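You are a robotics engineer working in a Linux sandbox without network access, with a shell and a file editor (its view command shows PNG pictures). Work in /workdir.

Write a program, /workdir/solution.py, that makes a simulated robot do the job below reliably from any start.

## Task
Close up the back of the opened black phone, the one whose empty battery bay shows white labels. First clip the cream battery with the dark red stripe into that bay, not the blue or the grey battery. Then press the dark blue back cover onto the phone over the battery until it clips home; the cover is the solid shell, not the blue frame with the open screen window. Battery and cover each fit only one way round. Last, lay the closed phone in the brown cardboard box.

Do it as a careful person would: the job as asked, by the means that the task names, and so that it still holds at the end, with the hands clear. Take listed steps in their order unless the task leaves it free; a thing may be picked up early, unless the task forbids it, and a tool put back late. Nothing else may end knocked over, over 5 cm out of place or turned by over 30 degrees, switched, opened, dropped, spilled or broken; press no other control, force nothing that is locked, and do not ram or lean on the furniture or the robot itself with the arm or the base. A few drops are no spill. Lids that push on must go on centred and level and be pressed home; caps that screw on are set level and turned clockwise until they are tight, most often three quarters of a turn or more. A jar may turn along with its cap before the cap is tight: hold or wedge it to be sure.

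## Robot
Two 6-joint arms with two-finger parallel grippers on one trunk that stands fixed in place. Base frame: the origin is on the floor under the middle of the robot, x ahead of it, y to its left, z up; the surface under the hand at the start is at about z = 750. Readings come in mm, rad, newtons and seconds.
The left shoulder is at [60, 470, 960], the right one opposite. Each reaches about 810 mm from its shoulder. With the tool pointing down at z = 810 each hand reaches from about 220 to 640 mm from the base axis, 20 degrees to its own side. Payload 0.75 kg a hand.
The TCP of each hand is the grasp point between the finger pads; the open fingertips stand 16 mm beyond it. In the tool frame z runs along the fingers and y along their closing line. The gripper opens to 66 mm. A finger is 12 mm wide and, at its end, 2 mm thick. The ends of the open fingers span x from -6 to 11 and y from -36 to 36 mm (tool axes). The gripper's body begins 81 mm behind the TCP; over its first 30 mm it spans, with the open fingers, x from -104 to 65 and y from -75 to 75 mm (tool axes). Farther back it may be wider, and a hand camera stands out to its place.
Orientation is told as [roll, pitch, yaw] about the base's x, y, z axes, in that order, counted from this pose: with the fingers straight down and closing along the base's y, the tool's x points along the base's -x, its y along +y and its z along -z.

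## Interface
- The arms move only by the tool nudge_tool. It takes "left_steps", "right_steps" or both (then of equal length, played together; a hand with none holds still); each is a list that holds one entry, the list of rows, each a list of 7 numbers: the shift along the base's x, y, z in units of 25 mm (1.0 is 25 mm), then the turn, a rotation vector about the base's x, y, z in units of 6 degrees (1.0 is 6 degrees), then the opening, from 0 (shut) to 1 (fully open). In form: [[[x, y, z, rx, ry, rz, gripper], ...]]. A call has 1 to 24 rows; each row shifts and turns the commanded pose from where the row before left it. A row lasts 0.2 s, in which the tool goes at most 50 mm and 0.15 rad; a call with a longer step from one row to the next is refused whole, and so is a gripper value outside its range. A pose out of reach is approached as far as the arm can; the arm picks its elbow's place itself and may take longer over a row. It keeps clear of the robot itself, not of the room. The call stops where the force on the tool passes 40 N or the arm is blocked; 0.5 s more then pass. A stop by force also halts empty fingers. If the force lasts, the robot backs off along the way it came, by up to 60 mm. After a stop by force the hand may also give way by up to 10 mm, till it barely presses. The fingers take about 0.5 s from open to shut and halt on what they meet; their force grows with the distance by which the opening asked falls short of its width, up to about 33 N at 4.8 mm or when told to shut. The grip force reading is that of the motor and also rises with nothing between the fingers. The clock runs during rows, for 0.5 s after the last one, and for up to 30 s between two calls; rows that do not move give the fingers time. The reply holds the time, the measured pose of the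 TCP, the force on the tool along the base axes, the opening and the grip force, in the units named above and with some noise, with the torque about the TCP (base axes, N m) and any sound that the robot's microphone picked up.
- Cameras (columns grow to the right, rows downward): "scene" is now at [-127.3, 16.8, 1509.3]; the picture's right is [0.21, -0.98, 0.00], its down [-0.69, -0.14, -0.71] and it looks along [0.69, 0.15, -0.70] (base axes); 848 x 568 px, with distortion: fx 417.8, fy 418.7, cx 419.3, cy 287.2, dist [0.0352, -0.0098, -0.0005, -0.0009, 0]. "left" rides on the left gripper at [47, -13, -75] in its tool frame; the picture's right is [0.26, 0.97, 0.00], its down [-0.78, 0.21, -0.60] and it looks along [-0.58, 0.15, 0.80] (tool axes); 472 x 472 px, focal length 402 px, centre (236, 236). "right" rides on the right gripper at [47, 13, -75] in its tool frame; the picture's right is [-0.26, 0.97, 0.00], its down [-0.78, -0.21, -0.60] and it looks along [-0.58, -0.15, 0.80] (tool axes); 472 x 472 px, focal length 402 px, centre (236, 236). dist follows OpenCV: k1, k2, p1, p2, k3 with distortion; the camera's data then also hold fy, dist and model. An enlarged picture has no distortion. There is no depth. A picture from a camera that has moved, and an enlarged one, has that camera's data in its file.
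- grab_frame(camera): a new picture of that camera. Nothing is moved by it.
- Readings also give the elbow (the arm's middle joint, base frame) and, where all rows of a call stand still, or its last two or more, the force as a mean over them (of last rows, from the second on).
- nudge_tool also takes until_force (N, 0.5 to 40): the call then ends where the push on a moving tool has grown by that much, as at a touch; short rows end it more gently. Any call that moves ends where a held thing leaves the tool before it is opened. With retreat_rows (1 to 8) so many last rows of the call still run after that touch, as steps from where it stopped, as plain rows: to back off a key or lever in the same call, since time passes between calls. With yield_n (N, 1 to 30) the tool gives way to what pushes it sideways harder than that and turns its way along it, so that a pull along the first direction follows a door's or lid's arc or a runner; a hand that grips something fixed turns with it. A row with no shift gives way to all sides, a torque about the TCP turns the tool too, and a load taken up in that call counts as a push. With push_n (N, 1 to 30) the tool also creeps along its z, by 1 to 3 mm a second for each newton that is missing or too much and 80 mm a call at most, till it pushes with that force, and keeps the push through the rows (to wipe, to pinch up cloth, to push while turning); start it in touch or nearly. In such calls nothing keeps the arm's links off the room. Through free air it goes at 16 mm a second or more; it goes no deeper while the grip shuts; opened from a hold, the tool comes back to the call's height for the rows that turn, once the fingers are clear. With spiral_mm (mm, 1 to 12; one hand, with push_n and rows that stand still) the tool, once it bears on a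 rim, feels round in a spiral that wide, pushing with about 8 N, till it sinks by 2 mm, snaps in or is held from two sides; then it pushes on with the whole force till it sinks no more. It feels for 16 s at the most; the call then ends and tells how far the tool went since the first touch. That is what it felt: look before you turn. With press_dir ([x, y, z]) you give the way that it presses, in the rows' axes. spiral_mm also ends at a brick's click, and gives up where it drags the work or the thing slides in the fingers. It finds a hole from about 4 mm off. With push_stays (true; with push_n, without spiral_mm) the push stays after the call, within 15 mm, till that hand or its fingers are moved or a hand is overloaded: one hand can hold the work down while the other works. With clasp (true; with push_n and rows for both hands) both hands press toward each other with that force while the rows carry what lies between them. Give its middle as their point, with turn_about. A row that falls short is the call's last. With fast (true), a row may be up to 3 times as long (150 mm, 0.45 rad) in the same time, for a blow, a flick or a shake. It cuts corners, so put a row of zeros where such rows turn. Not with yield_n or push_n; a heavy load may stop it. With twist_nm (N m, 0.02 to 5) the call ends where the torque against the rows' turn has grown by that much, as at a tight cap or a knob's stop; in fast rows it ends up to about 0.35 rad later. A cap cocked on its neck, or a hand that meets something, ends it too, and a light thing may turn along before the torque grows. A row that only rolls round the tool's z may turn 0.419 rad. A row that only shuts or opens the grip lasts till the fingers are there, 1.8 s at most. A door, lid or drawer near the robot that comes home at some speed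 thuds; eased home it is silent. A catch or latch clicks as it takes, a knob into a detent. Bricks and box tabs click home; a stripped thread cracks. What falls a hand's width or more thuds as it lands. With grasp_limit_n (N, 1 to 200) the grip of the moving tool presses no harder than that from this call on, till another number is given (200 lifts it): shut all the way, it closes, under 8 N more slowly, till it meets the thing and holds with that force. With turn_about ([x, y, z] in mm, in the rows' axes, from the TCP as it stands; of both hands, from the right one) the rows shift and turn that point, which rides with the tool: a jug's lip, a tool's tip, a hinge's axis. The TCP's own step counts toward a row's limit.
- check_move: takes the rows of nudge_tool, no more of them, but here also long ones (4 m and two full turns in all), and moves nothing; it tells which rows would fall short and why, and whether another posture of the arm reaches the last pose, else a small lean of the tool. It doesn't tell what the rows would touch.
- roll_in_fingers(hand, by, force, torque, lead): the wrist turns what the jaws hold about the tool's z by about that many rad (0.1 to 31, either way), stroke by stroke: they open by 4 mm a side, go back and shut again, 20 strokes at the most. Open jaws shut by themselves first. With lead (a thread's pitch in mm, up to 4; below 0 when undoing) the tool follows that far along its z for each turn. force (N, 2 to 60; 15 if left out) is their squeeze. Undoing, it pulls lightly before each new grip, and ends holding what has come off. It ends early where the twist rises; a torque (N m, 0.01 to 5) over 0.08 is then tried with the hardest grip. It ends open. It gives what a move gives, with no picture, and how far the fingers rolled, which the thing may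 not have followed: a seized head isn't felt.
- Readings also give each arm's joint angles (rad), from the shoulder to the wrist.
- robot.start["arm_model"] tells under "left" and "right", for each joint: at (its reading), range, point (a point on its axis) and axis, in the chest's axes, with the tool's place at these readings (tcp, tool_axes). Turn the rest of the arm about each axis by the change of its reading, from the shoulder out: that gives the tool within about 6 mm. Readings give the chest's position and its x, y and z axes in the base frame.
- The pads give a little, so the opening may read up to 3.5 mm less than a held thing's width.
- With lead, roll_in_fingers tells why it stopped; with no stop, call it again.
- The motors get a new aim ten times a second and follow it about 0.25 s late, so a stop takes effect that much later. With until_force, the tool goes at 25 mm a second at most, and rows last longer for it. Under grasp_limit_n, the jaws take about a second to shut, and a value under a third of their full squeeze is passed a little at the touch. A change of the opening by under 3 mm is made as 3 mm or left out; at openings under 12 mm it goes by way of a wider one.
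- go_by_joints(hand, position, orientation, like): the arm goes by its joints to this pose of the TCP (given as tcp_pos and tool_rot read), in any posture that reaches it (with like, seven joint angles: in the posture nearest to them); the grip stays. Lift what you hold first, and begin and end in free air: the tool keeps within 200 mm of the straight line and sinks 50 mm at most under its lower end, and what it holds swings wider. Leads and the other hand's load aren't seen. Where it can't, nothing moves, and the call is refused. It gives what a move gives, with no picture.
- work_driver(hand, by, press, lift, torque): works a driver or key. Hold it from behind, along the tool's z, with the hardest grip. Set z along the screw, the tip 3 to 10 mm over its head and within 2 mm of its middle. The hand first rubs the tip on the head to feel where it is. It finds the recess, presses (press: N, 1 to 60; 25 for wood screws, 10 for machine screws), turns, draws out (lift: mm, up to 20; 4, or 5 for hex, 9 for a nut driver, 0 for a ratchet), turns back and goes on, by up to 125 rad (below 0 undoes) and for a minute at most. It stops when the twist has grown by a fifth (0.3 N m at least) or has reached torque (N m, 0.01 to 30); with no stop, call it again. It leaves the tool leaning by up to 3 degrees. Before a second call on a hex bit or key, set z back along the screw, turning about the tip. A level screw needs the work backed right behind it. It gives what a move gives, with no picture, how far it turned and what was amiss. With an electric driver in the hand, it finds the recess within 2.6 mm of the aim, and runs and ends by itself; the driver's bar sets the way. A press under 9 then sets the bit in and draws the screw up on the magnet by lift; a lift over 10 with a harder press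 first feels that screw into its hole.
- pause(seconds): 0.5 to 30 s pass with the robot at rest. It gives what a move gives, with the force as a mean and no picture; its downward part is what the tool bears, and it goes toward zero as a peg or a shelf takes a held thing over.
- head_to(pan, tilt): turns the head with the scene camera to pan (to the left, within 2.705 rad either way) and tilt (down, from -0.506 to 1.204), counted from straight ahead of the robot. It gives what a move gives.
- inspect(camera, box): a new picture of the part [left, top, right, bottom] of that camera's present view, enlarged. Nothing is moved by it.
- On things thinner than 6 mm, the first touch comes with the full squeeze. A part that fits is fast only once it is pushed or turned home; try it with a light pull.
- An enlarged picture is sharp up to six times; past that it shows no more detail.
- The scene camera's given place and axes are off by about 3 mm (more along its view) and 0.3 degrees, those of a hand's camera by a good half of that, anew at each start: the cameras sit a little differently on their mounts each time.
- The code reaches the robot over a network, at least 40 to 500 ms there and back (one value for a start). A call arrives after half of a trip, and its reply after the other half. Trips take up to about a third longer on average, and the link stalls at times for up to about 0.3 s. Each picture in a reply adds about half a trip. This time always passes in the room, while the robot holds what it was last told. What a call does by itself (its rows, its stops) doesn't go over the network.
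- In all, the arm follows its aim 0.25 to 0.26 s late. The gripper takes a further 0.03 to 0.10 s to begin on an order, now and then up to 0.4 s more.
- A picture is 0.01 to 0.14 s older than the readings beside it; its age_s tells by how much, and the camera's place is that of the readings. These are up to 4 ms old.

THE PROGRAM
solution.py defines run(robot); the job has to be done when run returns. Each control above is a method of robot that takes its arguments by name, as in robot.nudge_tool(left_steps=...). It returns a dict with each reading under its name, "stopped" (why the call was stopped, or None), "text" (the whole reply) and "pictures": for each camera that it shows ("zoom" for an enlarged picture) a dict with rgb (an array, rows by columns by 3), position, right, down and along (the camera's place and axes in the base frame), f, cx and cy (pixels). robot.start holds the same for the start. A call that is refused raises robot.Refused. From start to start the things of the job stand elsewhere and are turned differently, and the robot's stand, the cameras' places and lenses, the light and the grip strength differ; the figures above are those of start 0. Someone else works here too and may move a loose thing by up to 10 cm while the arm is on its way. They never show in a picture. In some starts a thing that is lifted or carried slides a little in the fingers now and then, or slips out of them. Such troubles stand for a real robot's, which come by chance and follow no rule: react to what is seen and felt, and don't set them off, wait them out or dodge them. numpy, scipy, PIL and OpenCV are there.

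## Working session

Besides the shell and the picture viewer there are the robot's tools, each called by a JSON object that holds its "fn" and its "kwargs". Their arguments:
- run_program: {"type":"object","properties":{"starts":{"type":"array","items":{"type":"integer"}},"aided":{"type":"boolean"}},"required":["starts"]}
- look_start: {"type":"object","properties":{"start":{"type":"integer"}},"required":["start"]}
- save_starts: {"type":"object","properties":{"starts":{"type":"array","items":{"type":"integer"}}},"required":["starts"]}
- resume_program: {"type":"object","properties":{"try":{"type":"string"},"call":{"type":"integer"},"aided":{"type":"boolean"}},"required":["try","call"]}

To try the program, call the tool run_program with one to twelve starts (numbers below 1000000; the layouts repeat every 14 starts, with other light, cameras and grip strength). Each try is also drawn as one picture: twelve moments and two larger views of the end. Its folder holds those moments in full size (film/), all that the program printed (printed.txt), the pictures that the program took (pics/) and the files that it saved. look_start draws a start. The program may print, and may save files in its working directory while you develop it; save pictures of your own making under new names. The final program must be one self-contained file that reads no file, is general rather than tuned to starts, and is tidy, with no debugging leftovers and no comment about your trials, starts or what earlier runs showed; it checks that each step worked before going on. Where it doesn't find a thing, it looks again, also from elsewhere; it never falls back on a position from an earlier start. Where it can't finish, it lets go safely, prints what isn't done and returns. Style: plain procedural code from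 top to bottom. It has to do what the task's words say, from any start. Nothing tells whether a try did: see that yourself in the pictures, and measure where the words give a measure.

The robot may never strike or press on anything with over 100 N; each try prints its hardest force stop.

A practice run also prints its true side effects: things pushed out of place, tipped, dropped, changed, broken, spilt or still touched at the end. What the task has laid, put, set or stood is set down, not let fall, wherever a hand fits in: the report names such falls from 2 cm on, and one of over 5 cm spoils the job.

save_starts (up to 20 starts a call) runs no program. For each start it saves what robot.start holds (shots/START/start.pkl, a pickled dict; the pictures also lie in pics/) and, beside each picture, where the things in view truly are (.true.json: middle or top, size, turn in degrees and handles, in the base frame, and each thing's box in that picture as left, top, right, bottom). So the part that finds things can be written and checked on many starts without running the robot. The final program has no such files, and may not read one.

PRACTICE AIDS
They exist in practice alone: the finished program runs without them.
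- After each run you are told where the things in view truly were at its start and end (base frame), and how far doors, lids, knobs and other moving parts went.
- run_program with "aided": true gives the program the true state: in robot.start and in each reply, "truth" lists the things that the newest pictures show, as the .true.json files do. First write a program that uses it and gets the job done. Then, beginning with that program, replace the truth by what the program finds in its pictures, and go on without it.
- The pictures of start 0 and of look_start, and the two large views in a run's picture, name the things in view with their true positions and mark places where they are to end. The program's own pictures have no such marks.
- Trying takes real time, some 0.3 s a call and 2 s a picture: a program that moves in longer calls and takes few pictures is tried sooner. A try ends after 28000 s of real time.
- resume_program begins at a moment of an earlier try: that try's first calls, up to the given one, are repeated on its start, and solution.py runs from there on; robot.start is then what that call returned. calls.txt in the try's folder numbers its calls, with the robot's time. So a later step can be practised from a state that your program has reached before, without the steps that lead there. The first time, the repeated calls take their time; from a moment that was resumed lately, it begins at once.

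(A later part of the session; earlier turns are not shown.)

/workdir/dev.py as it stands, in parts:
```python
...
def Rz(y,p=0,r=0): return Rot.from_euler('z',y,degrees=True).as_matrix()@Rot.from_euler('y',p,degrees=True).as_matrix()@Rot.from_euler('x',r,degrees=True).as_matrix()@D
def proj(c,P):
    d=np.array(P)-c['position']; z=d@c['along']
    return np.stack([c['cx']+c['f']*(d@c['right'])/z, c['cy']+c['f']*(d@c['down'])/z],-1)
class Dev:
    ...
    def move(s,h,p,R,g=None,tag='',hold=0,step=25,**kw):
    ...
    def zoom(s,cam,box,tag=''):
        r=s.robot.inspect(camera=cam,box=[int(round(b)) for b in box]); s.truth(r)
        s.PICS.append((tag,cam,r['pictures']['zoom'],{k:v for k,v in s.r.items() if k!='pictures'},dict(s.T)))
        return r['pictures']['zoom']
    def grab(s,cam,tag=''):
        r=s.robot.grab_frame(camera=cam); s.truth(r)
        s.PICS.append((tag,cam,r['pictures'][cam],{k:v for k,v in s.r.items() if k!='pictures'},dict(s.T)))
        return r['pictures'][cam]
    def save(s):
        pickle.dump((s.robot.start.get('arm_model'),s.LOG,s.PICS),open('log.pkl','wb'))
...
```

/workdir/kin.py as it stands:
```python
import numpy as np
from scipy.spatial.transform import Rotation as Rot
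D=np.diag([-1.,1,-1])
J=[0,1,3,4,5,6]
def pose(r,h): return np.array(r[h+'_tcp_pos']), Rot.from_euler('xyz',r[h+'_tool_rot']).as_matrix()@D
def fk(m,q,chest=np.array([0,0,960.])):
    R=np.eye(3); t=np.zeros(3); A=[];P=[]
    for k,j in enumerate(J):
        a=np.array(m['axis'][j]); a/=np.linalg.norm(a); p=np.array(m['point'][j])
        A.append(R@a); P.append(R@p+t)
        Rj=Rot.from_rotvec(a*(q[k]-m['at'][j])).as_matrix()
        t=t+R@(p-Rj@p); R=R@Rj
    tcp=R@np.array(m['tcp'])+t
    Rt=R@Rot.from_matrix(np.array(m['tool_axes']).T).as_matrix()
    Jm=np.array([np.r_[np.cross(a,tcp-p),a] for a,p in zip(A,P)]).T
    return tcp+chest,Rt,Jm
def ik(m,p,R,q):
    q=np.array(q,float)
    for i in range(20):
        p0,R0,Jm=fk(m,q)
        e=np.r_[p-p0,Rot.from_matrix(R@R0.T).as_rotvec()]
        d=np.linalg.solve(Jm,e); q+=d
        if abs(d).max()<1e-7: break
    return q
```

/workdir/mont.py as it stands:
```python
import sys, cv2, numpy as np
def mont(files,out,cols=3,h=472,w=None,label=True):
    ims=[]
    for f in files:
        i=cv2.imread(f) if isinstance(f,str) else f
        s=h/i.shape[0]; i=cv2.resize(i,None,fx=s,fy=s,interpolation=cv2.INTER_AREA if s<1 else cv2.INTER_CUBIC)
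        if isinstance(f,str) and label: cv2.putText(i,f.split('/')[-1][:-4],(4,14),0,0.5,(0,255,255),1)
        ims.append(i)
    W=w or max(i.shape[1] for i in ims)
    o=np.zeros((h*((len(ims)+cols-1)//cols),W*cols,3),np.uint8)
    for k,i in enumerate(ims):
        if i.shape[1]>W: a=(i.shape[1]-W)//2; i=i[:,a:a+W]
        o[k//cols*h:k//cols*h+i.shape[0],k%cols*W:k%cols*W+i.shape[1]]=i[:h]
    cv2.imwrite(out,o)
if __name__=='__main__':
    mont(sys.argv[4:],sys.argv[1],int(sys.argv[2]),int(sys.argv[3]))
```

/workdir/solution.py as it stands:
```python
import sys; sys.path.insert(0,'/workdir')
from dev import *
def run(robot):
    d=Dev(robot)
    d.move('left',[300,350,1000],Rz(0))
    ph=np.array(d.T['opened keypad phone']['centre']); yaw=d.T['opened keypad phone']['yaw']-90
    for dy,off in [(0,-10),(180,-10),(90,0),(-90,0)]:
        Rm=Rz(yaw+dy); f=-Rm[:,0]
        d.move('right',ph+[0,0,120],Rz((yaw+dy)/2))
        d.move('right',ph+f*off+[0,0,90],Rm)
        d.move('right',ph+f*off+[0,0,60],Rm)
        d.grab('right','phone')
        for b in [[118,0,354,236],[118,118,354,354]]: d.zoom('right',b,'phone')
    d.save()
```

View /workdir/tmp/a.png

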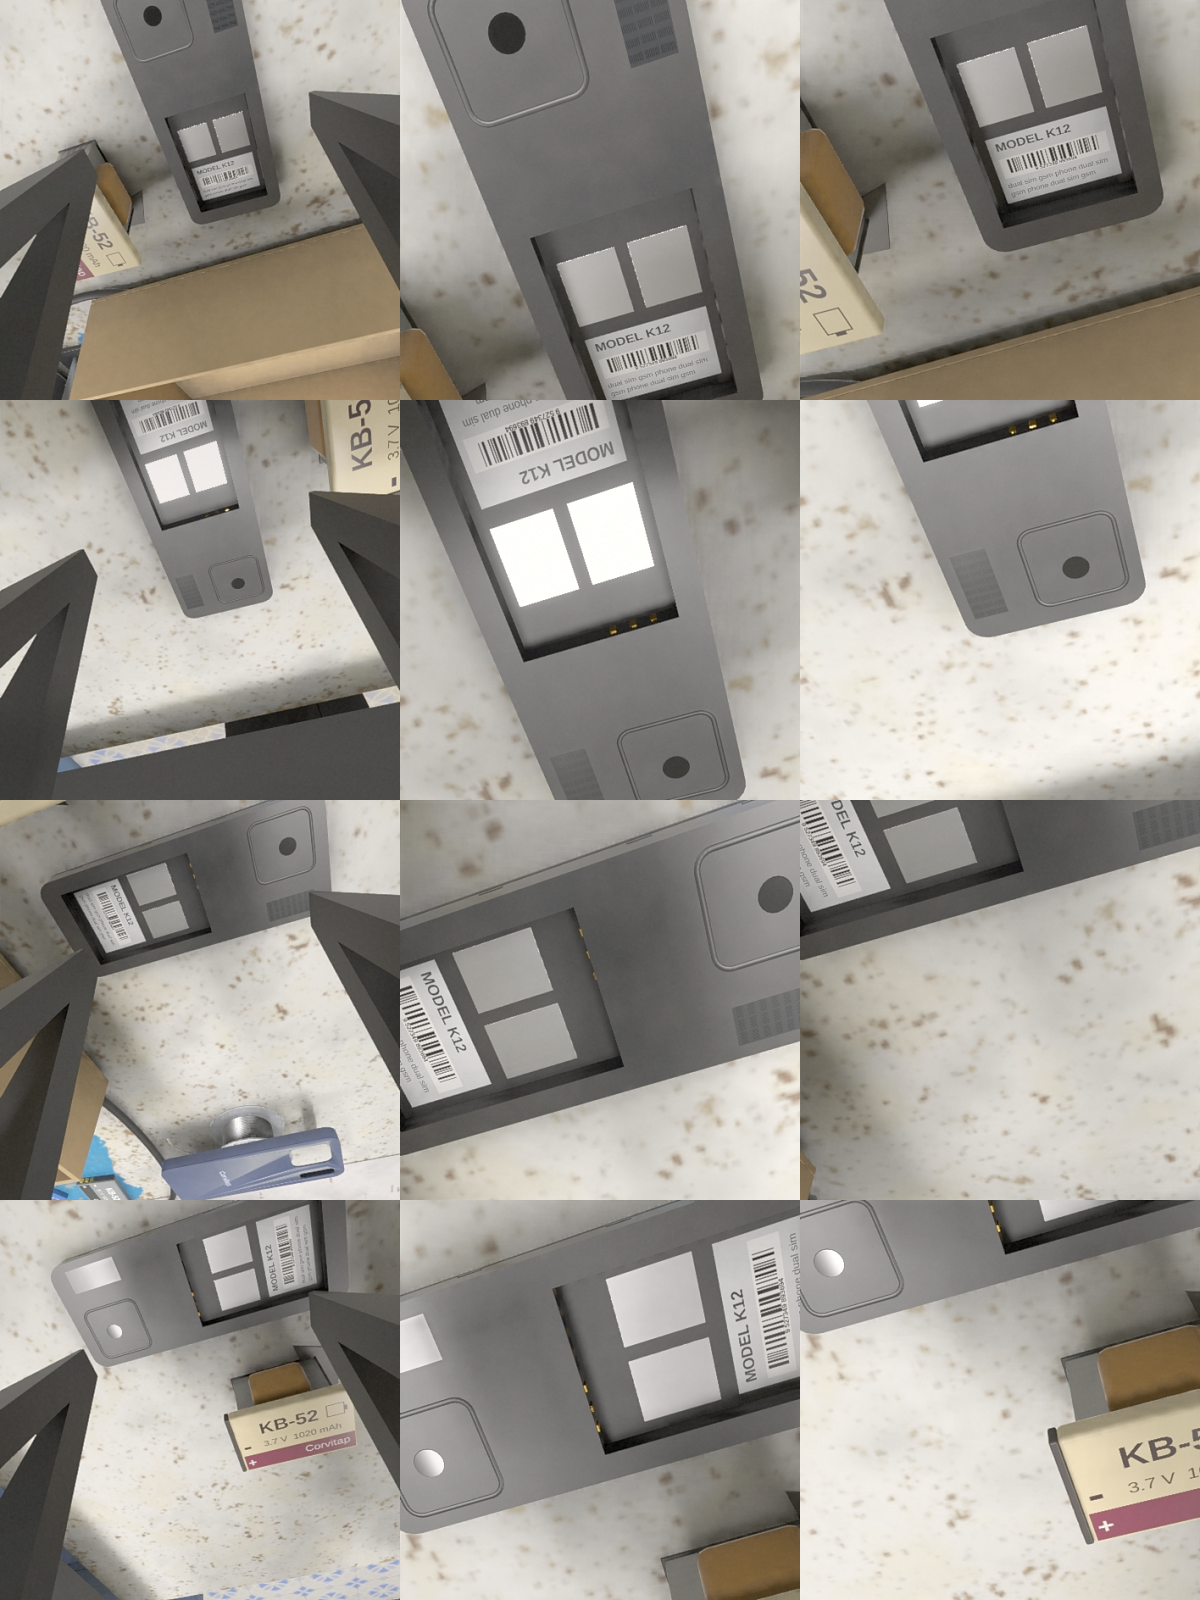

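```bash
cd /workdir
python3 -c "
from dev import *
import json
def load(p):
    c=json.load(open(p+'.json')); c={k:(np.array(v) if isinstance(v,list) else v) for k,v in c.items()}; c['rgb']=cv2.imread(p+'.png')[...,::-1]; return c
def rect(c,ctr,yaw,z,s=6,L=70,W=35):
    u,v=np.meshgrid(np.arange(-L,L,1/s),np.arange(W,-W,-1/s))
    a=np.radians(yaw); P=np.stack([ctr[0]+u*np.cos(a)-v*np.sin(a),ctr[1]+u*np.sin(a)+v*np.cos(a),0*u+z],-1)
    m=proj(c,P).astype(np.float32)
    im=cv2.remap(np.ascontiguousarray(c['rgb'][...,::-1]),m[...,0]-.5,m[...,1]-.5,cv2.INTER_CUBIC)
    im=(255*(im/255.)**0.7).astype(np.uint8)
    for x in range(-L,L,10): cv2.line(im,((x+L)*s,0),((x+L)*s,12),(0,0,255),1); cv2.putText(im,str(x),((x+L)*s,24),0,.35,(0,0,255))
    for y in range(-30,31,10): cv2.line(im,(0,(W-y)*s),(12,(W-y)*s),(0,0,255),1); cv2.putText(im,str(y),(14,(W-y)*s),0,.35,(0,0,255))
    return im
p='runs/002_start0/pics/'
cv2.imwrite('tmp/a.png',np.vstack([rect(load(p+'003_zoom'),[353,26],61,760.5),rect(load(p+'004_zoom'),[350,-100],0,790),rect(load(p+'005_zoom'),[350,150],0,784)]))
"
```

```text
(no output)
```

View /workdir/tmp/a.png

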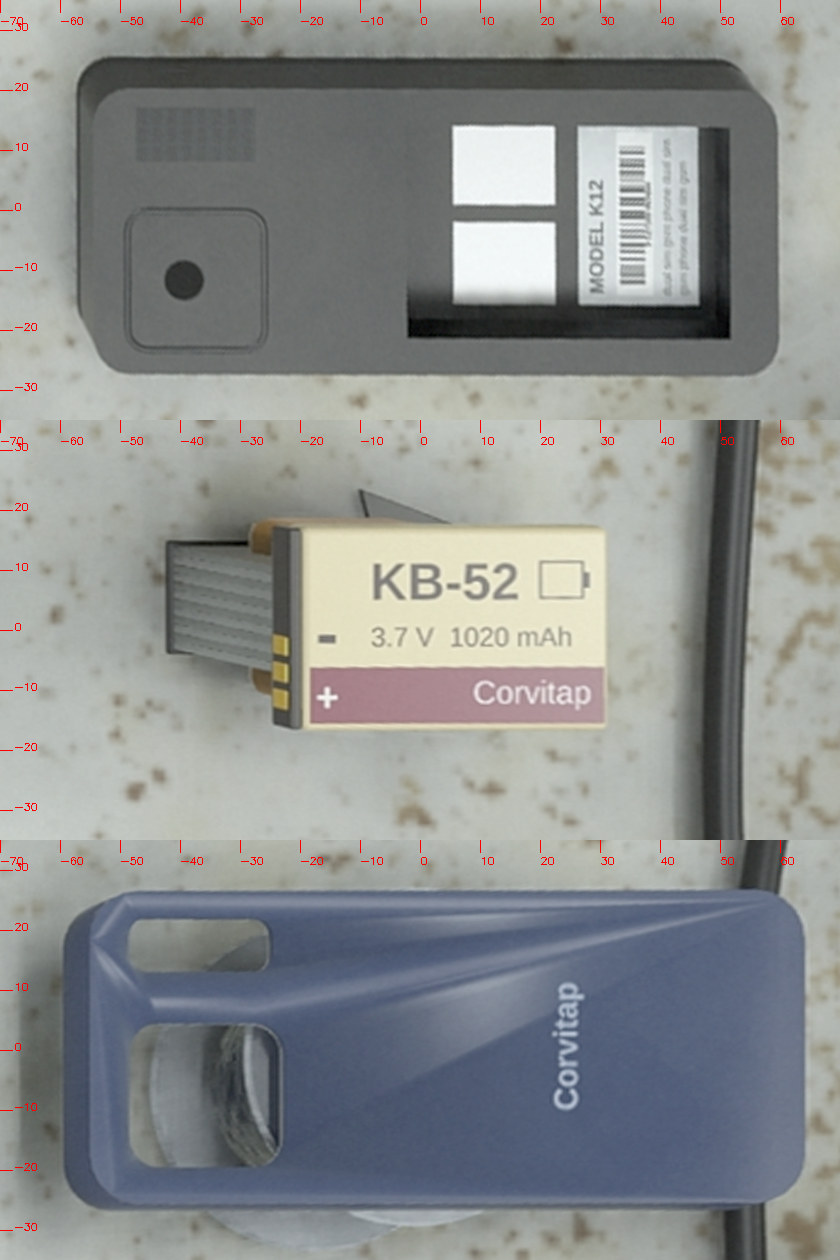

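```bash
cd /workdir; cat > vis.py <<'EOF'
import numpy as np, cv2
from scipy import ndimage
from scipy.spatial.transform import Rotation as Rot
def frame(p=(0,0,0),R=None):
    T=np.eye(4); T[:3,3]=p
    if R is not None: T[:3,:3]=R
    return T
def turn(axis,deg): return Rot.from_euler(axis,deg,degrees=True).as_matrix()
def apply(T,P): return np.asarray(P)@T[:3,:3].T+T[:3,3]
def project(pic,P):
    d=np.asarray(P)-pic['position']; z=np.maximum(d@pic['along'],1.)
    return np.stack([pic['cx']+pic['f']*(d@pic['right'])/z, pic['cy']+pic['f']*(d@pic['down'])/z],-1)
def outline(x0,x1,y0,y1,r,z,gap=1.5,n=None):
    """points and outward normals"""
    P=[];N=[]
    cs=[(x1-r,y1-r),(x0+r,y1-r),(x0+r,y0+r),(x1-r,y0+r)]
    for k in range(4):
        a=np.array(cs[k]); b=np.array(cs[(k+1)%4]); ang=np.pi/2*(k+1); nn=np.array([np.cos(ang),np.sin(ang)])
        if r>1.5:
            for t in ang-np.pi/2*np.array([5,3,1])/6: e=np.array([np.cos(t),np.sin(t)]); P.append(a+r*e); N.append(e)
        L=np.linalg.norm(b-a); m=int(round(L/gap)) if n is None else n[k%2]
        for t in (np.arange(m)+1)/(m+1): P.append(a+t*(b-a)+r*nn); N.append(nn)
    P=np.array(P);N=np.array(N)
    return np.c_[P,np.full(len(P),z)],np.c_[N,np.zeros(len(N))]
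def find_edges(pic,P,N,W,reach):
    """P,N world. W colour weights (inside minus outside). returns uv, n, offset, strength"""
    uv=project(pic,P); tang=project(pic,P+0.5*np.cross([0,0,1.],N))-uv
    tang/=np.linalg.norm(tang,axis=1)[:,None]
    n=np.c_[-tang[:,1],tang[:,0]]
    n*=np.sign(np.sum(n*(project(pic,P+0.5*N)-uv),1))[:,None]
    s=np.arange(-reach-4,reach+4.01,0.5)
    pts=uv[:,None,None]+s[None,:,None,None]*n[:,None,None]+np.arange(-2,3)[None,None,:,None]*tang[:,None,None]-0.5
    pts=pts.astype(np.float32).reshape(len(P),-1,2)
    col=cv2.remap(pic['rgb'].astype(np.float32),pts[...,0],pts[...,1],cv2.INTER_LINEAR,borderMode=cv2.BORDER_REPLICATE).reshape(len(P),len(s),5,3).mean(2)
    g=-ndimage.gaussian_filter1d(np.einsum('nsc,nc->ns',col,W),1.6,axis=1,order=1)*2
    g=g[:,7:-7]; s=s[7:-7]
    peak=(g[:,1:-1]>g[:,:-2])&(g[:,1:-1]>=g[:,2:])
    sc=np.where(peak,g[:,1:-1],0)*np.exp(-0.5*(s[1:-1]/reach)**2)
    k=sc.argmax(1)+1; i=np.arange(len(P))
    a,b,c=g[i,k-1],g[i,k],g[i,k+1]
    off=s[k]+0.25*(a-c)/np.minimum(a-2*b+c,-1e-6)
    h,w=pic['rgb'].shape[:2]
    ok=(sc.max(1)>0)&(uv>3).all(1)&(uv[:,0]<w-3)&(uv[:,1]<h-3)
    return uv+off[:,None]*n*ok[:,None],n,np.where(ok,b,0)
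EOF
cat > ba_phone.py <<'EOF'
from vis import *
import pickle
from scipy.optimize import least_squares
np.set_printoptions(suppress=True,linewidth=200,precision=2)
M,L,PICS=pickle.load(open('runs/004_start13/log.pkl','rb'))
DARK=-np.ones(3)/3; LIGHT=-DARK
g0=dict(hw=23.5,r=6,zb=-9.5,inset=0,bx0=-4.75,bx1=49.05,by=17.5,bd=-5,lx0=25,lx1=46,ly=14.5,sx0=4,sx1=21,sy0=1.5,sy1=15,lensx=-42,lensy=-8,lensr=3.3)
def model(g):
    o=[]
    o.append((outline(-57,57,-g['hw'],g['hw'],g['r'],0,n=(60,24)),'far',DARK))
    o.append((outline(-57+g['inset'],57-g['inset'],-g['hw']+g['inset'],g['hw']-g['inset'],g['r'],g['zb'],n=(60,24)),'near',DARK))
    o.append((outline(g['bx0'],g['bx1'],-g['by'],g['by'],0,0,n=(30,20)),'wall',DARK))
    o.append((outline(g['lx0'],g['lx1'],-g['ly'],g['ly'],0,g['bd'],n=(12,16)),'floor',LIGHT))
    o.append((outline(g['sx0'],g['sx1'],g['sy0'],g['sy1'],0,g['bd'],n=(10,8)),'floor',LIGHT))
    o.append((outline(g['sx0'],g['sx1'],-g['sy1'],-g['sy0'],0,g['bd'],n=(10,8)),'floor',LIGHT))
    o.append((outline(g['lensx']-g['lensr'],g['lensx']+g['lensr'],g['lensy']-g['lensr'],g['lensy']+g['lensr'],g['lensr'],0,n=(1,1)),'mark',DARK))
    P=np.vstack([a[0][0] for a in o]);N=np.vstack([a[0][1] for a in o])
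    K=np.concatenate([[a[1]]*len(a[0][0]) for a in o]);W=np.vstack([[a[2]]*len(a[0][0]) for a in o])
    I=np.concatenate([[i]*len(a[0][0]) for i,a in enumerate(o)])
    return P,N,K,W,I
def visible(P,N,K,eye,g):
    d=eye-P; face=np.sum(d*N,1)/np.linalg.norm(d,axis=1)
    top=P+d*(-P[:,2:]/d[:,2:])
    inb=(top[:,0]>g['bx0']+.7)&(top[:,0]<g['bx1']-.7)&(abs(top[:,1])<g['by']-.7)
    return np.select([K=='far',K=='near',K=='wall',K=='floor'],[face<0,face>0.03,face<-0.12,inb],True)
def TT(x,T0): return T0@frame(x[:3],Rot.from_rotvec(x[3:6]).as_matrix())
def coarse(pic,T0,g):
    P,N,K,W,I=model(g); best=(-1,)
    v=visible(P,N,K,apply(np.linalg.inv(T0),pic['position']),g)
    gr=cv2.GaussianBlur(np.log(pic['rgb'].mean(2)+20).astype(np.float32),(0,0),3)
    for yaw in range(-8,9,2):
      for dx in range(-16,17,1):
        for dy in range(-16,17,1):
            T=T0@frame((dx,dy,0),turn('z',yaw))
            a=project(pic,apply(T,P[v]-N[v])).astype(int).clip(0,471);b=project(pic,apply(T,P[v]+N[v])).astype(int).clip(0,471)
            s=np.sum(np.clip((gr[a[:,1],a[:,0]]-gr[b[:,1],b[:,0]])*W[v].sum(1),-.3,.3))
            if s>best[0]: best=(s,T,dx,dy,yaw)
    print(best[0],best[2:]); return best[1]
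T0=frame((330,14,760.5),turn('z',-1))
g=dict(g0); keys=list(g)
Ts=[coarse(PICS[3*k][2],T0,g) for k in range(4)]
for it,reach in enumerate([3,2.5,2,1.5,1.5,1,1,.7,.7,.5]):
    P,N,K,W,I=model(g); obs=[]
    for j,pp in enumerate(PICS):
        pic=pp[2]; T=Ts[j//3]
        v=visible(P,N,K,apply(np.linalg.inv(T),pic['position']),g)
        uv,n,st=find_edges(pic,apply(T,P),N@T[:3,:3].T,W,max(2,reach*pic['f']/130))
        v&=st>3
        obs.append((j,v,uv[v],n[v]))
    free=keys if it>=2 else []
    def res(x):
        gg=dict(g); gg.update(zip(free,x[24:])); P=model(gg)[0]
        return np.concatenate([np.sum((project(PICS[j][2],apply(TT(x[j//3*6:],Ts[j//3]),P[v]))-uv)*n,1) for j,v,uv,n in obs])
    x0=np.r_[np.zeros(24),[g[k] for k in free]]
    s=least_squares(res,x0,loss='cauchy',f_scale=max(.4,reach),x_scale='jac',max_nfev=20)
    Ts=[TT(s.x[6*k:],Ts[k]) for k in range(4)]; g.update(zip(free,s.x[24:]))
    print(reach,np.median(abs(s.fun)),len(s.fun))
print({k:round(float(v),2) for k,v in g.items()})
for T in Ts: print(T[:3,3],Rot.from_matrix(T[:3,:3]).as_euler('xyz',degrees=True))
ims=[]
P,N,K,W,I=model(g)
for j,v,uv,n in obs:
    pic=PICS[j][2]; im=(255*(pic['rgb'][...,::-1]/255.)**0.6).astype(np.uint8).copy()
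    u=project(pic,apply(Ts[j//3],P[v])); e=np.sum((u-uv)*n,1)
    print(j,[ (round(float(np.median(e[I[v]==i])),2) if (I[v]==i).any() else None) for i in range(7)])
    for a,b in zip(u,e): cv2.circle(im,(int(a[0]),int(a[1])),1,(0,255,0) if abs(b)<.7 else (0,0,255),-1)
    ims.append(im)
from mont import mont
mont([ims[i] for i in (0,1,3,4,6,9)],'tmp/a.png',3)
EOF
time python3 ba_phone.py
```

```text
95.53309469223021 (1, -2, 2)
81.33590278625488 (2, -1, 2)
99.62515025138853 (2, -2, 2)
79.35394444465636 (0, 0, 2)
3 0.5338543808682791 2987
2.5 0.5131240598298049 2970
2 0.1869571441162936 2968
1.5 0.18690925852611434 2978
1.5 0.18687385687520397 2977
1 0.18077700198516877 2968
1 0.18074820718993023 2968
0.7 0.1726473293947881 2966
0.7 0.17363472607852354 2966
0.5 0.15422333957456527 2965
{'hw': 23.52, 'r': 6.29, 'zb': -9.51, 'inset': -0.12, 'bx0': -4.99, 'bx1': 48.95, 'by': 17.46, 'bd': -5.86, 'lx0': 25.92, 'lx1': 46.09, 'ly': 15.05, 'sx0': 4.86, 'sx1': 21.99, 'sy0': 1.45, 'sy1': 15.05, 'lensx': -42.09, 'lensy': -7.99, 'lensr': 3.3}
[330.19  12.55 760.91] [-1.9  -0.07  1.09]
[331.73  12.77 761.34] [-1.47  0.32  1.08]
[331.64  11.68 760.98] [-1.38 -0.14  1.09]
[330.48  13.56 760.77] [-1.99  0.36  1.01]
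0 [-0.27, None, -0.36, -0.08, -0.24, -0.21, 0.29]
1 [-0.02, None, -0.02, 0.0, -0.1, -0.03, 0.03]
2 [0.13, None, 0.14, 0.04, -0.11, -0.04, None]
3 [-0.02, None, -0.03, -0.11, -0.05, -0.08, 0.29]
4 [0.03, None, -0.0, 0.07, 0.11, 0.13, 0.12]
5 [-0.03, None, 0.04, None, 0.18, None, 0.1]
6 [-0.12, 0.38, -0.26, -0.07, -0.17, -0.24, 0.15]
7 [0.7, -0.15, 0.54, -0.18, 0.06, 0.04, 0.06]
8 [-0.09, None, -0.27, 0.08, -0.07, -0.29, None]
9 [0.02, -0.09, 0.11, 0.02, -0.02, -0.02, -0.23]
10 [0.12, 0.03, 0.14, -0.04, 0.24, 0.14, -0.49]
11 [-0.17, None, -0.19, None, None, -0.04, -0.33]
real	0m21.803s
user	0m26.569s
sys	0m0.650s
```

View /workdir/tmp/a.png

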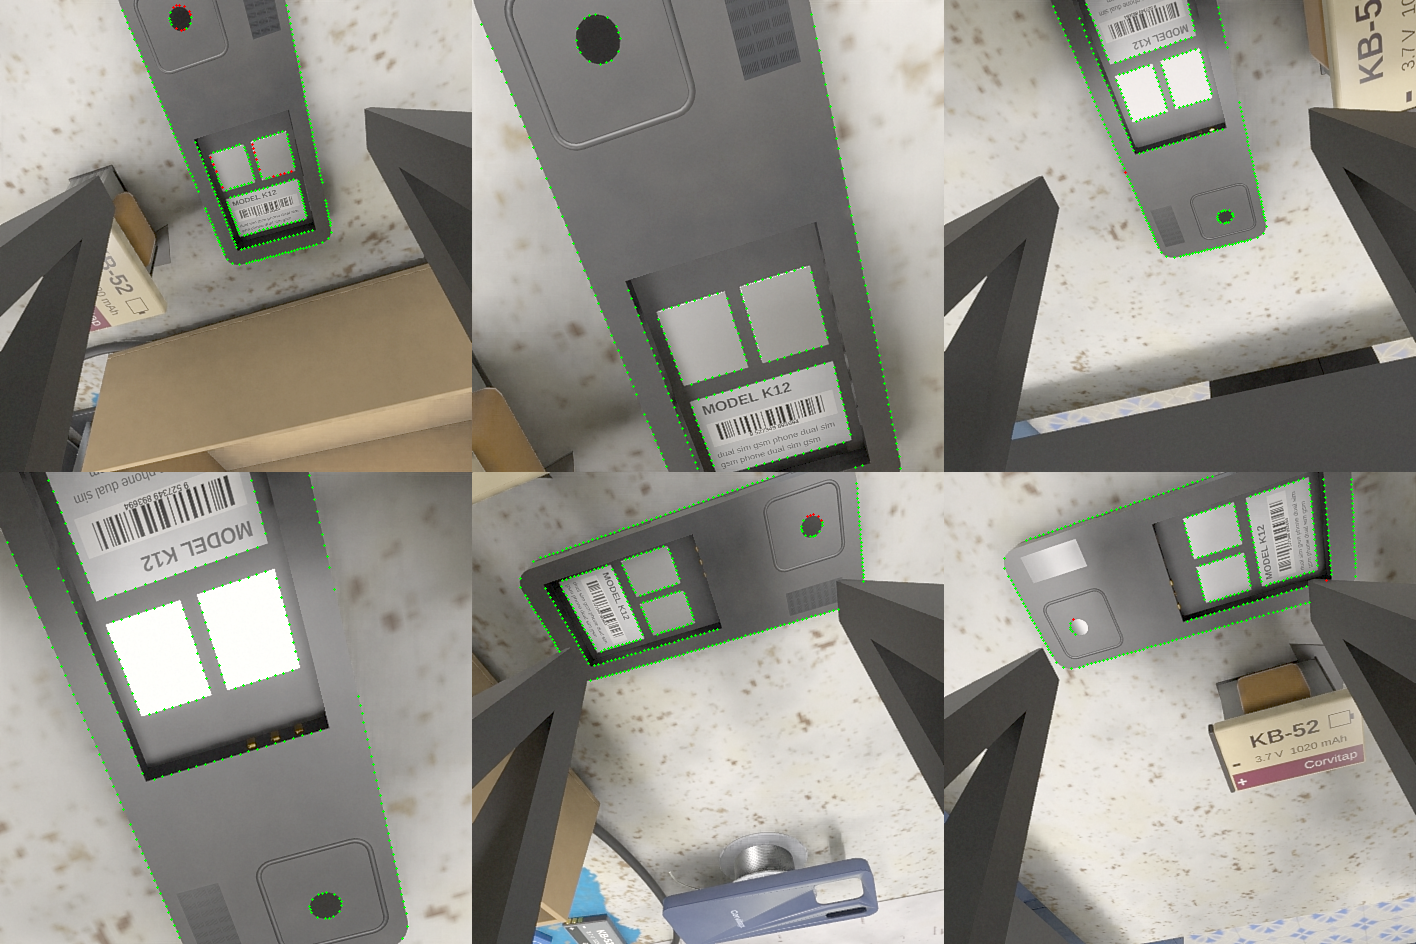

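```bash
cd /workdir
cat > solution.py <<'EOF'
import sys; sys.path.insert(0,'/workdir')
from dev import *
def run(robot):
    d=Dev(robot)
    d.move('left',[300,400,1000],Rz(0))
    b=np.array(d.T['cream phone battery']['centre']); cv=np.array(d.T['phone back cover']['centre'])
    for dy,off,p in [(0,5,0),(-70,5,0),(90,0,0),(170,0,0)]:
        Rm=Rz(dy,p); f=-Rm[:,0]
        if dy==170: d.move('right',b+[0,0,90],Rz(90))
        d.move('right',b+[0,0,90],Rm)
        d.move('right',b+f*off+[0,0,40],Rm)
        c=d.grab('right','bat'); u=proj(c,b); u=np.clip(u,118,354)
        d.zoom('right',[u[0]-118,u[1]-118,u[0]+118,u[1]+118],'bat')
    d.move('right',b+[0,0,120],Rz(90))
    d.move('right',[280,-150,900],Rz(0))
    for g in [1,.8,.5,.25,0]:
        d.move('right',[280,-150,900],Rz(0),g=g,hold=3); d.grab('right','finger')
    d.move('right',[300,-300,1000],Rz(0),g=1)
    for dy,off,p in [(0,-10,0),(70,10,0),(-90,10,0),(-170,-10,0)]:
        Rm=Rz(dy,p); f=-Rm[:,0]
        d.move('left',cv+[0,0,110],Rm)
        d.move('left',cv+f*off+[0,0,65],Rm)
        c=d.grab('left','cov'); u=proj(c,cv+[-35,0,0]); u=np.clip(u,118,354)
        d.zoom('left',[u[0]-118,u[1]-118,u[0]+118,u[1]+118],'cov')
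    d.move('left',cv+[0,0,120],Rz(-80))
    d.move('left',[280,150,900],Rz(0))
    for g in [1,.8,.5,.25,0]:
        d.move('left',[280,150,900],Rz(0),g=g,hold=3); d.grab('left','finger')
    d.save()
EOF
```

```text
(no output)
```

{"fn": "run_program", "kwargs": {"starts": [3], "aided": true}}

```text
start 3: the program ran to its end; ended at 74 s after 59 calls; force stops 0; side effects: none; picture: runs/005_start3/film.png
truly, at the start (base frame, mm): opened keypad phone middle [313.0, 17.0, 756.0], turned 64.0 degrees; box for repaired phones top [581.0, -29.0, 752.0], turned 102.0 degrees; hot air station plug middle [460.0, 350.0, 783.0], turned 90.0 degrees; phone back cover middle [350.0, 150.0, 781.0], turned 90.0 degrees; cream phone battery middle [350.0, -100.0, 788.0], turned 90.0 degrees; grey phone battery middle [495.0, 200.0, 753.0], turned 172.0 degrees; solder wire spool middle [366.0, 150.0, 763.0], turned 90.0 degrees; small transformer middle [354.0, -101.0, 767.0], turned 90.0 degrees; hot air station flex middle [463.0, 118.0, 757.0]; hot air heat knob middle [419.0, -252.0, 808.0], turned to -0.0 degrees (shut -120.0, open 120.0); blue phone battery middle [555.0, 175.0, 753.0], turned -160.0 degrees; charging hub plug middle [460.0, 447.0, 783.0], turned 90.0 degrees; cream socket adaptor middle [689.0, 233.0, 841.0], turned 80.0 degrees; hot air switch middle [424.0, -295.0, 807.0], turned to 12.0 degrees (shut 12.0, open -12.0); hot air station middle [495.0, -266.0, 817.0], turned -90.0 degrees; steel power unit middle [680.0, 311.0, 786.0], turned 107.0 degrees
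truly, at the end (base frame, mm): opened keypad phone middle [313.0, 17.0, 756.0], turned 64.0 degrees; box for repaired phones top [581.0, -29.0, 752.0], turned 102.0 degrees; phone back cover middle [350.0, 150.0, 781.0], turned 90.0 degrees; solder wire spool middle [366.0, 150.0, 763.0], turned 90.0 degrees; hot air station flex middle [463.0, 118.0, 757.0]; hot air switch middle [424.0, -295.0, 807.0], turned to 12.0 degrees (shut 12.0, open -12.0); hot air heat knob middle [419.0, -252.0, 808.0], turned to -0.0 degrees (shut -120.0, open 120.0); hot air station middle [495.0, -266.0, 817.0], turned -90.0 degrees; cream phone battery middle [350.0, -100.0, 788.0], turned 90.0 degrees; hot air station plug middle [460.0, 350.0, 783.0], turned 90.0 degrees; small transformer middle [354.0, -101.0, 767.0], turned 90.0 degrees; blue phone battery middle [555.0, 175.0, 753.0], turned -160.0 degrees; hot air handpiece middle [534.0, -188.0, 795.0], turned -180.0 degrees; green flux lid middle [280.0, 480.0, 771.0], turned 90.0 degrees; flux jar middle [280.0, 480.0, 762.0], turned 90.0 degrees; charging hub plug middle [460.0, 447.0, 783.0], turned 90.0 degrees
truly, parts that move: hot air heat knob turns from -120 (shut) to 120 (open) degrees: -0 at the start, -0 to -0 on the way, -0 at the end; hot air switch turns from 12 (shut) to -12 (open) degrees: 12 at the start, 12 to 12 on the way, 12 at the end
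 2.13 -0.19] F [-2.0, -3.2, -3.1] 66.0 21.3 None []
 right [ 350. -100.  828.] err [ 0.  -0.2  6.3] [-1.17  1.31  0.01] F [1.3, 1.2, 5.5] 66.0 22.3 None []
 right [ 350. -100.  908.] err [ -5.1  -4.9 -15.6] [-1.33  2.8   0.55] F [0.7, 1.5, -8.2] 66.0 25.6 None []
 right [ 280 -150  900] err [-2.4 -2.8 -5.6] [-0.92  0.51  0.12] F [9.7, 12.2, -1.7] 66.0 29.0 None []
 right [ 280 -150  900] err [-2.7 -3.2 -5.9] [-0.92  0.52  0.  ] F [9.4, 11.2, -2.1] 66.0 30.4 None []
 right [ 280 -150  900] err [-3.  -3.5 -5.4] [-0.97  0.4  -0.11] F [9.0, 11.2, -2.8] 53.0 32.1 None []
 right [ 280 -150  900] err [-2.9 -3.2 -5.3] [-0.8   0.29 -0.11] F [8.3, 11.8, -2.6] 33.0 33.8 None []
 right [ 280 -150  900] err [-3.  -3.3 -5.1] [-0.69  0.29 -0.11] F [4.9, 5.4, -3.3] 17.0 35.6 None []
 right [ 280 -150  900] err [-2.9 -3.5 -4.9] [-0.69  0.29 -0.11] F [1.8, 2.4, -5.6] 0.0 37.3 None []
 right [ 300 -300 1000] err [-1.9  1.2 -1.3] [-0.12  0.52  0.12] F [6.7, 5.6, -2.4] 65.5 39.7 None []
 left [350. 150. 891.] err [-1.8  5.4  3. ] [ 0.11 -0.29  0.11] F [-9.1, 11.7, -0.7] 66.0 42.7 None []
 left [340. 150. 846.] err [0.7 0.6 9.9] [-0.4  -0.8   0.11] F [2.6, -2.1, 5.6] 66.0 43.7 None []
 left [350. 150. 891.] err [ -4.3   3.6 -11.4] [ 2.87  0.83 -0.58] F [-2.1, 1.1, -8.5] 66.0 46.8 None []
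 left [353.4 159.4 846. ] err [-1.7 -0.3  8.2] [ 1.03 -0.68  0.07] F [2.4, -3.4, 5.5] 66.0 47.7 None []
 left [350. 150. 891.] err [ -1.7   4.6 -11.4] [0.96 2.41 0.52] F [-1.9, 2.5, -10.1] 66.0 53.5 None []
 left [350. 140. 846.] err [3.3 0.6 7.1] [-0.69  0.8  -0.02] F [3.7, -2.7, 5.4] 66.0 54.6 None []
 left [350. 150. 891.] err [ -2.5   3.5 -11.3] [2.48 3.06 0.11] F [-2.3, 1.4, -9.9] 66.0 57.9 None []
 left [359.8 151.7 846. ] err [ 0.6 -1.1 10.5] [ 0.7   1.34 -0.29] F [2.9, -4.0, 6.2] 66.0 58.9 None []
 left [350. 150. 901.] err [ -1.1   4.5 -11.4] [ 0.8   2.41 -0.36] F [2.6, -1.2, -7.3] 66.0 62.5 None []
 left [280 150 900] err [ 1.   2.3 -4.7] [ 1.43 -0.01 -0.52] F [10.1, -13.5, -1.8] 66.0 65.7 None []
 left [280 150 900] err [ 0.8  2.2 -4.4] [ 1.09 -0.   -0.4 ] F [9.3, -12.9, -1.3] 66.0 67.0 None []
 left [280 150 900] err [ 0.6  2.3 -4.3] [ 1.09 -0.06  0.  ] F [7.9, -8.9, -4.0] 53.0 68.8 None []
 left [280 150 900] err [ 0.5  2.4 -4.2] [ 1.09 -0.06  0.  ] F [7.4, -10.3, -3.0] 33.0 70.5 None []
 left [280 150 900] err [ 0.4  2.4 -4. ] [ 1.09 -0.06  0.  ] F [7.8, -9.6, -1.7] 16.0 72.3 None []
 left [280 150 900] err [ 0.2  2.5 -3.9] [ 1.09 -0.06  0.  ] F [7.0, -8.8, -1.9] 0.0 74.0 None []
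```

```bash
cd /workdir; python3 -c "
from mont import *
import pickle
M,L,P=pickle.load(open('runs/005_start3/log.pkl','rb'))
print([(i,p[0],p[3][p[1]+'_opening']) for i,p in enumerate(P)])
g=lambda i: (255*(P[i][2]['rgb'][...,::-1]/255.)**0.7).astype(np.uint8)
mont([g(i) for i in [1,3,5,7,13,15,17,19,8,9,10,12]],'tmp/a.png',4,400)"
```

```text
[(0, 'bat', 66.0), (1, 'bat', 66.0), (2, 'bat', 66.0), (3, 'bat', 66.0), (4, 'bat', 66.0), (5, 'bat', 66.0), (6, 'bat', 66.0), (7, 'bat', 66.0), (8, 'finger', 66.0), (9, 'finger', 53.0), (10, 'finger', 33.0), (11, 'finger', 17.0), (12, 'finger', 0.0), (13, 'cov', 66.0), (14, 'cov', 66.0), (15, 'cov', 66.0), (16, 'cov', 66.0), (17, 'cov', 66.0), (18, 'cov', 66.0), (19, 'cov', 66.0), (20, 'cov', 66.0), (21, 'finger', 66.0), (22, 'finger', 53.0), (23, 'finger', 33.0), (24, 'finger', 16.0), (25, 'finger', 0.0)]
```

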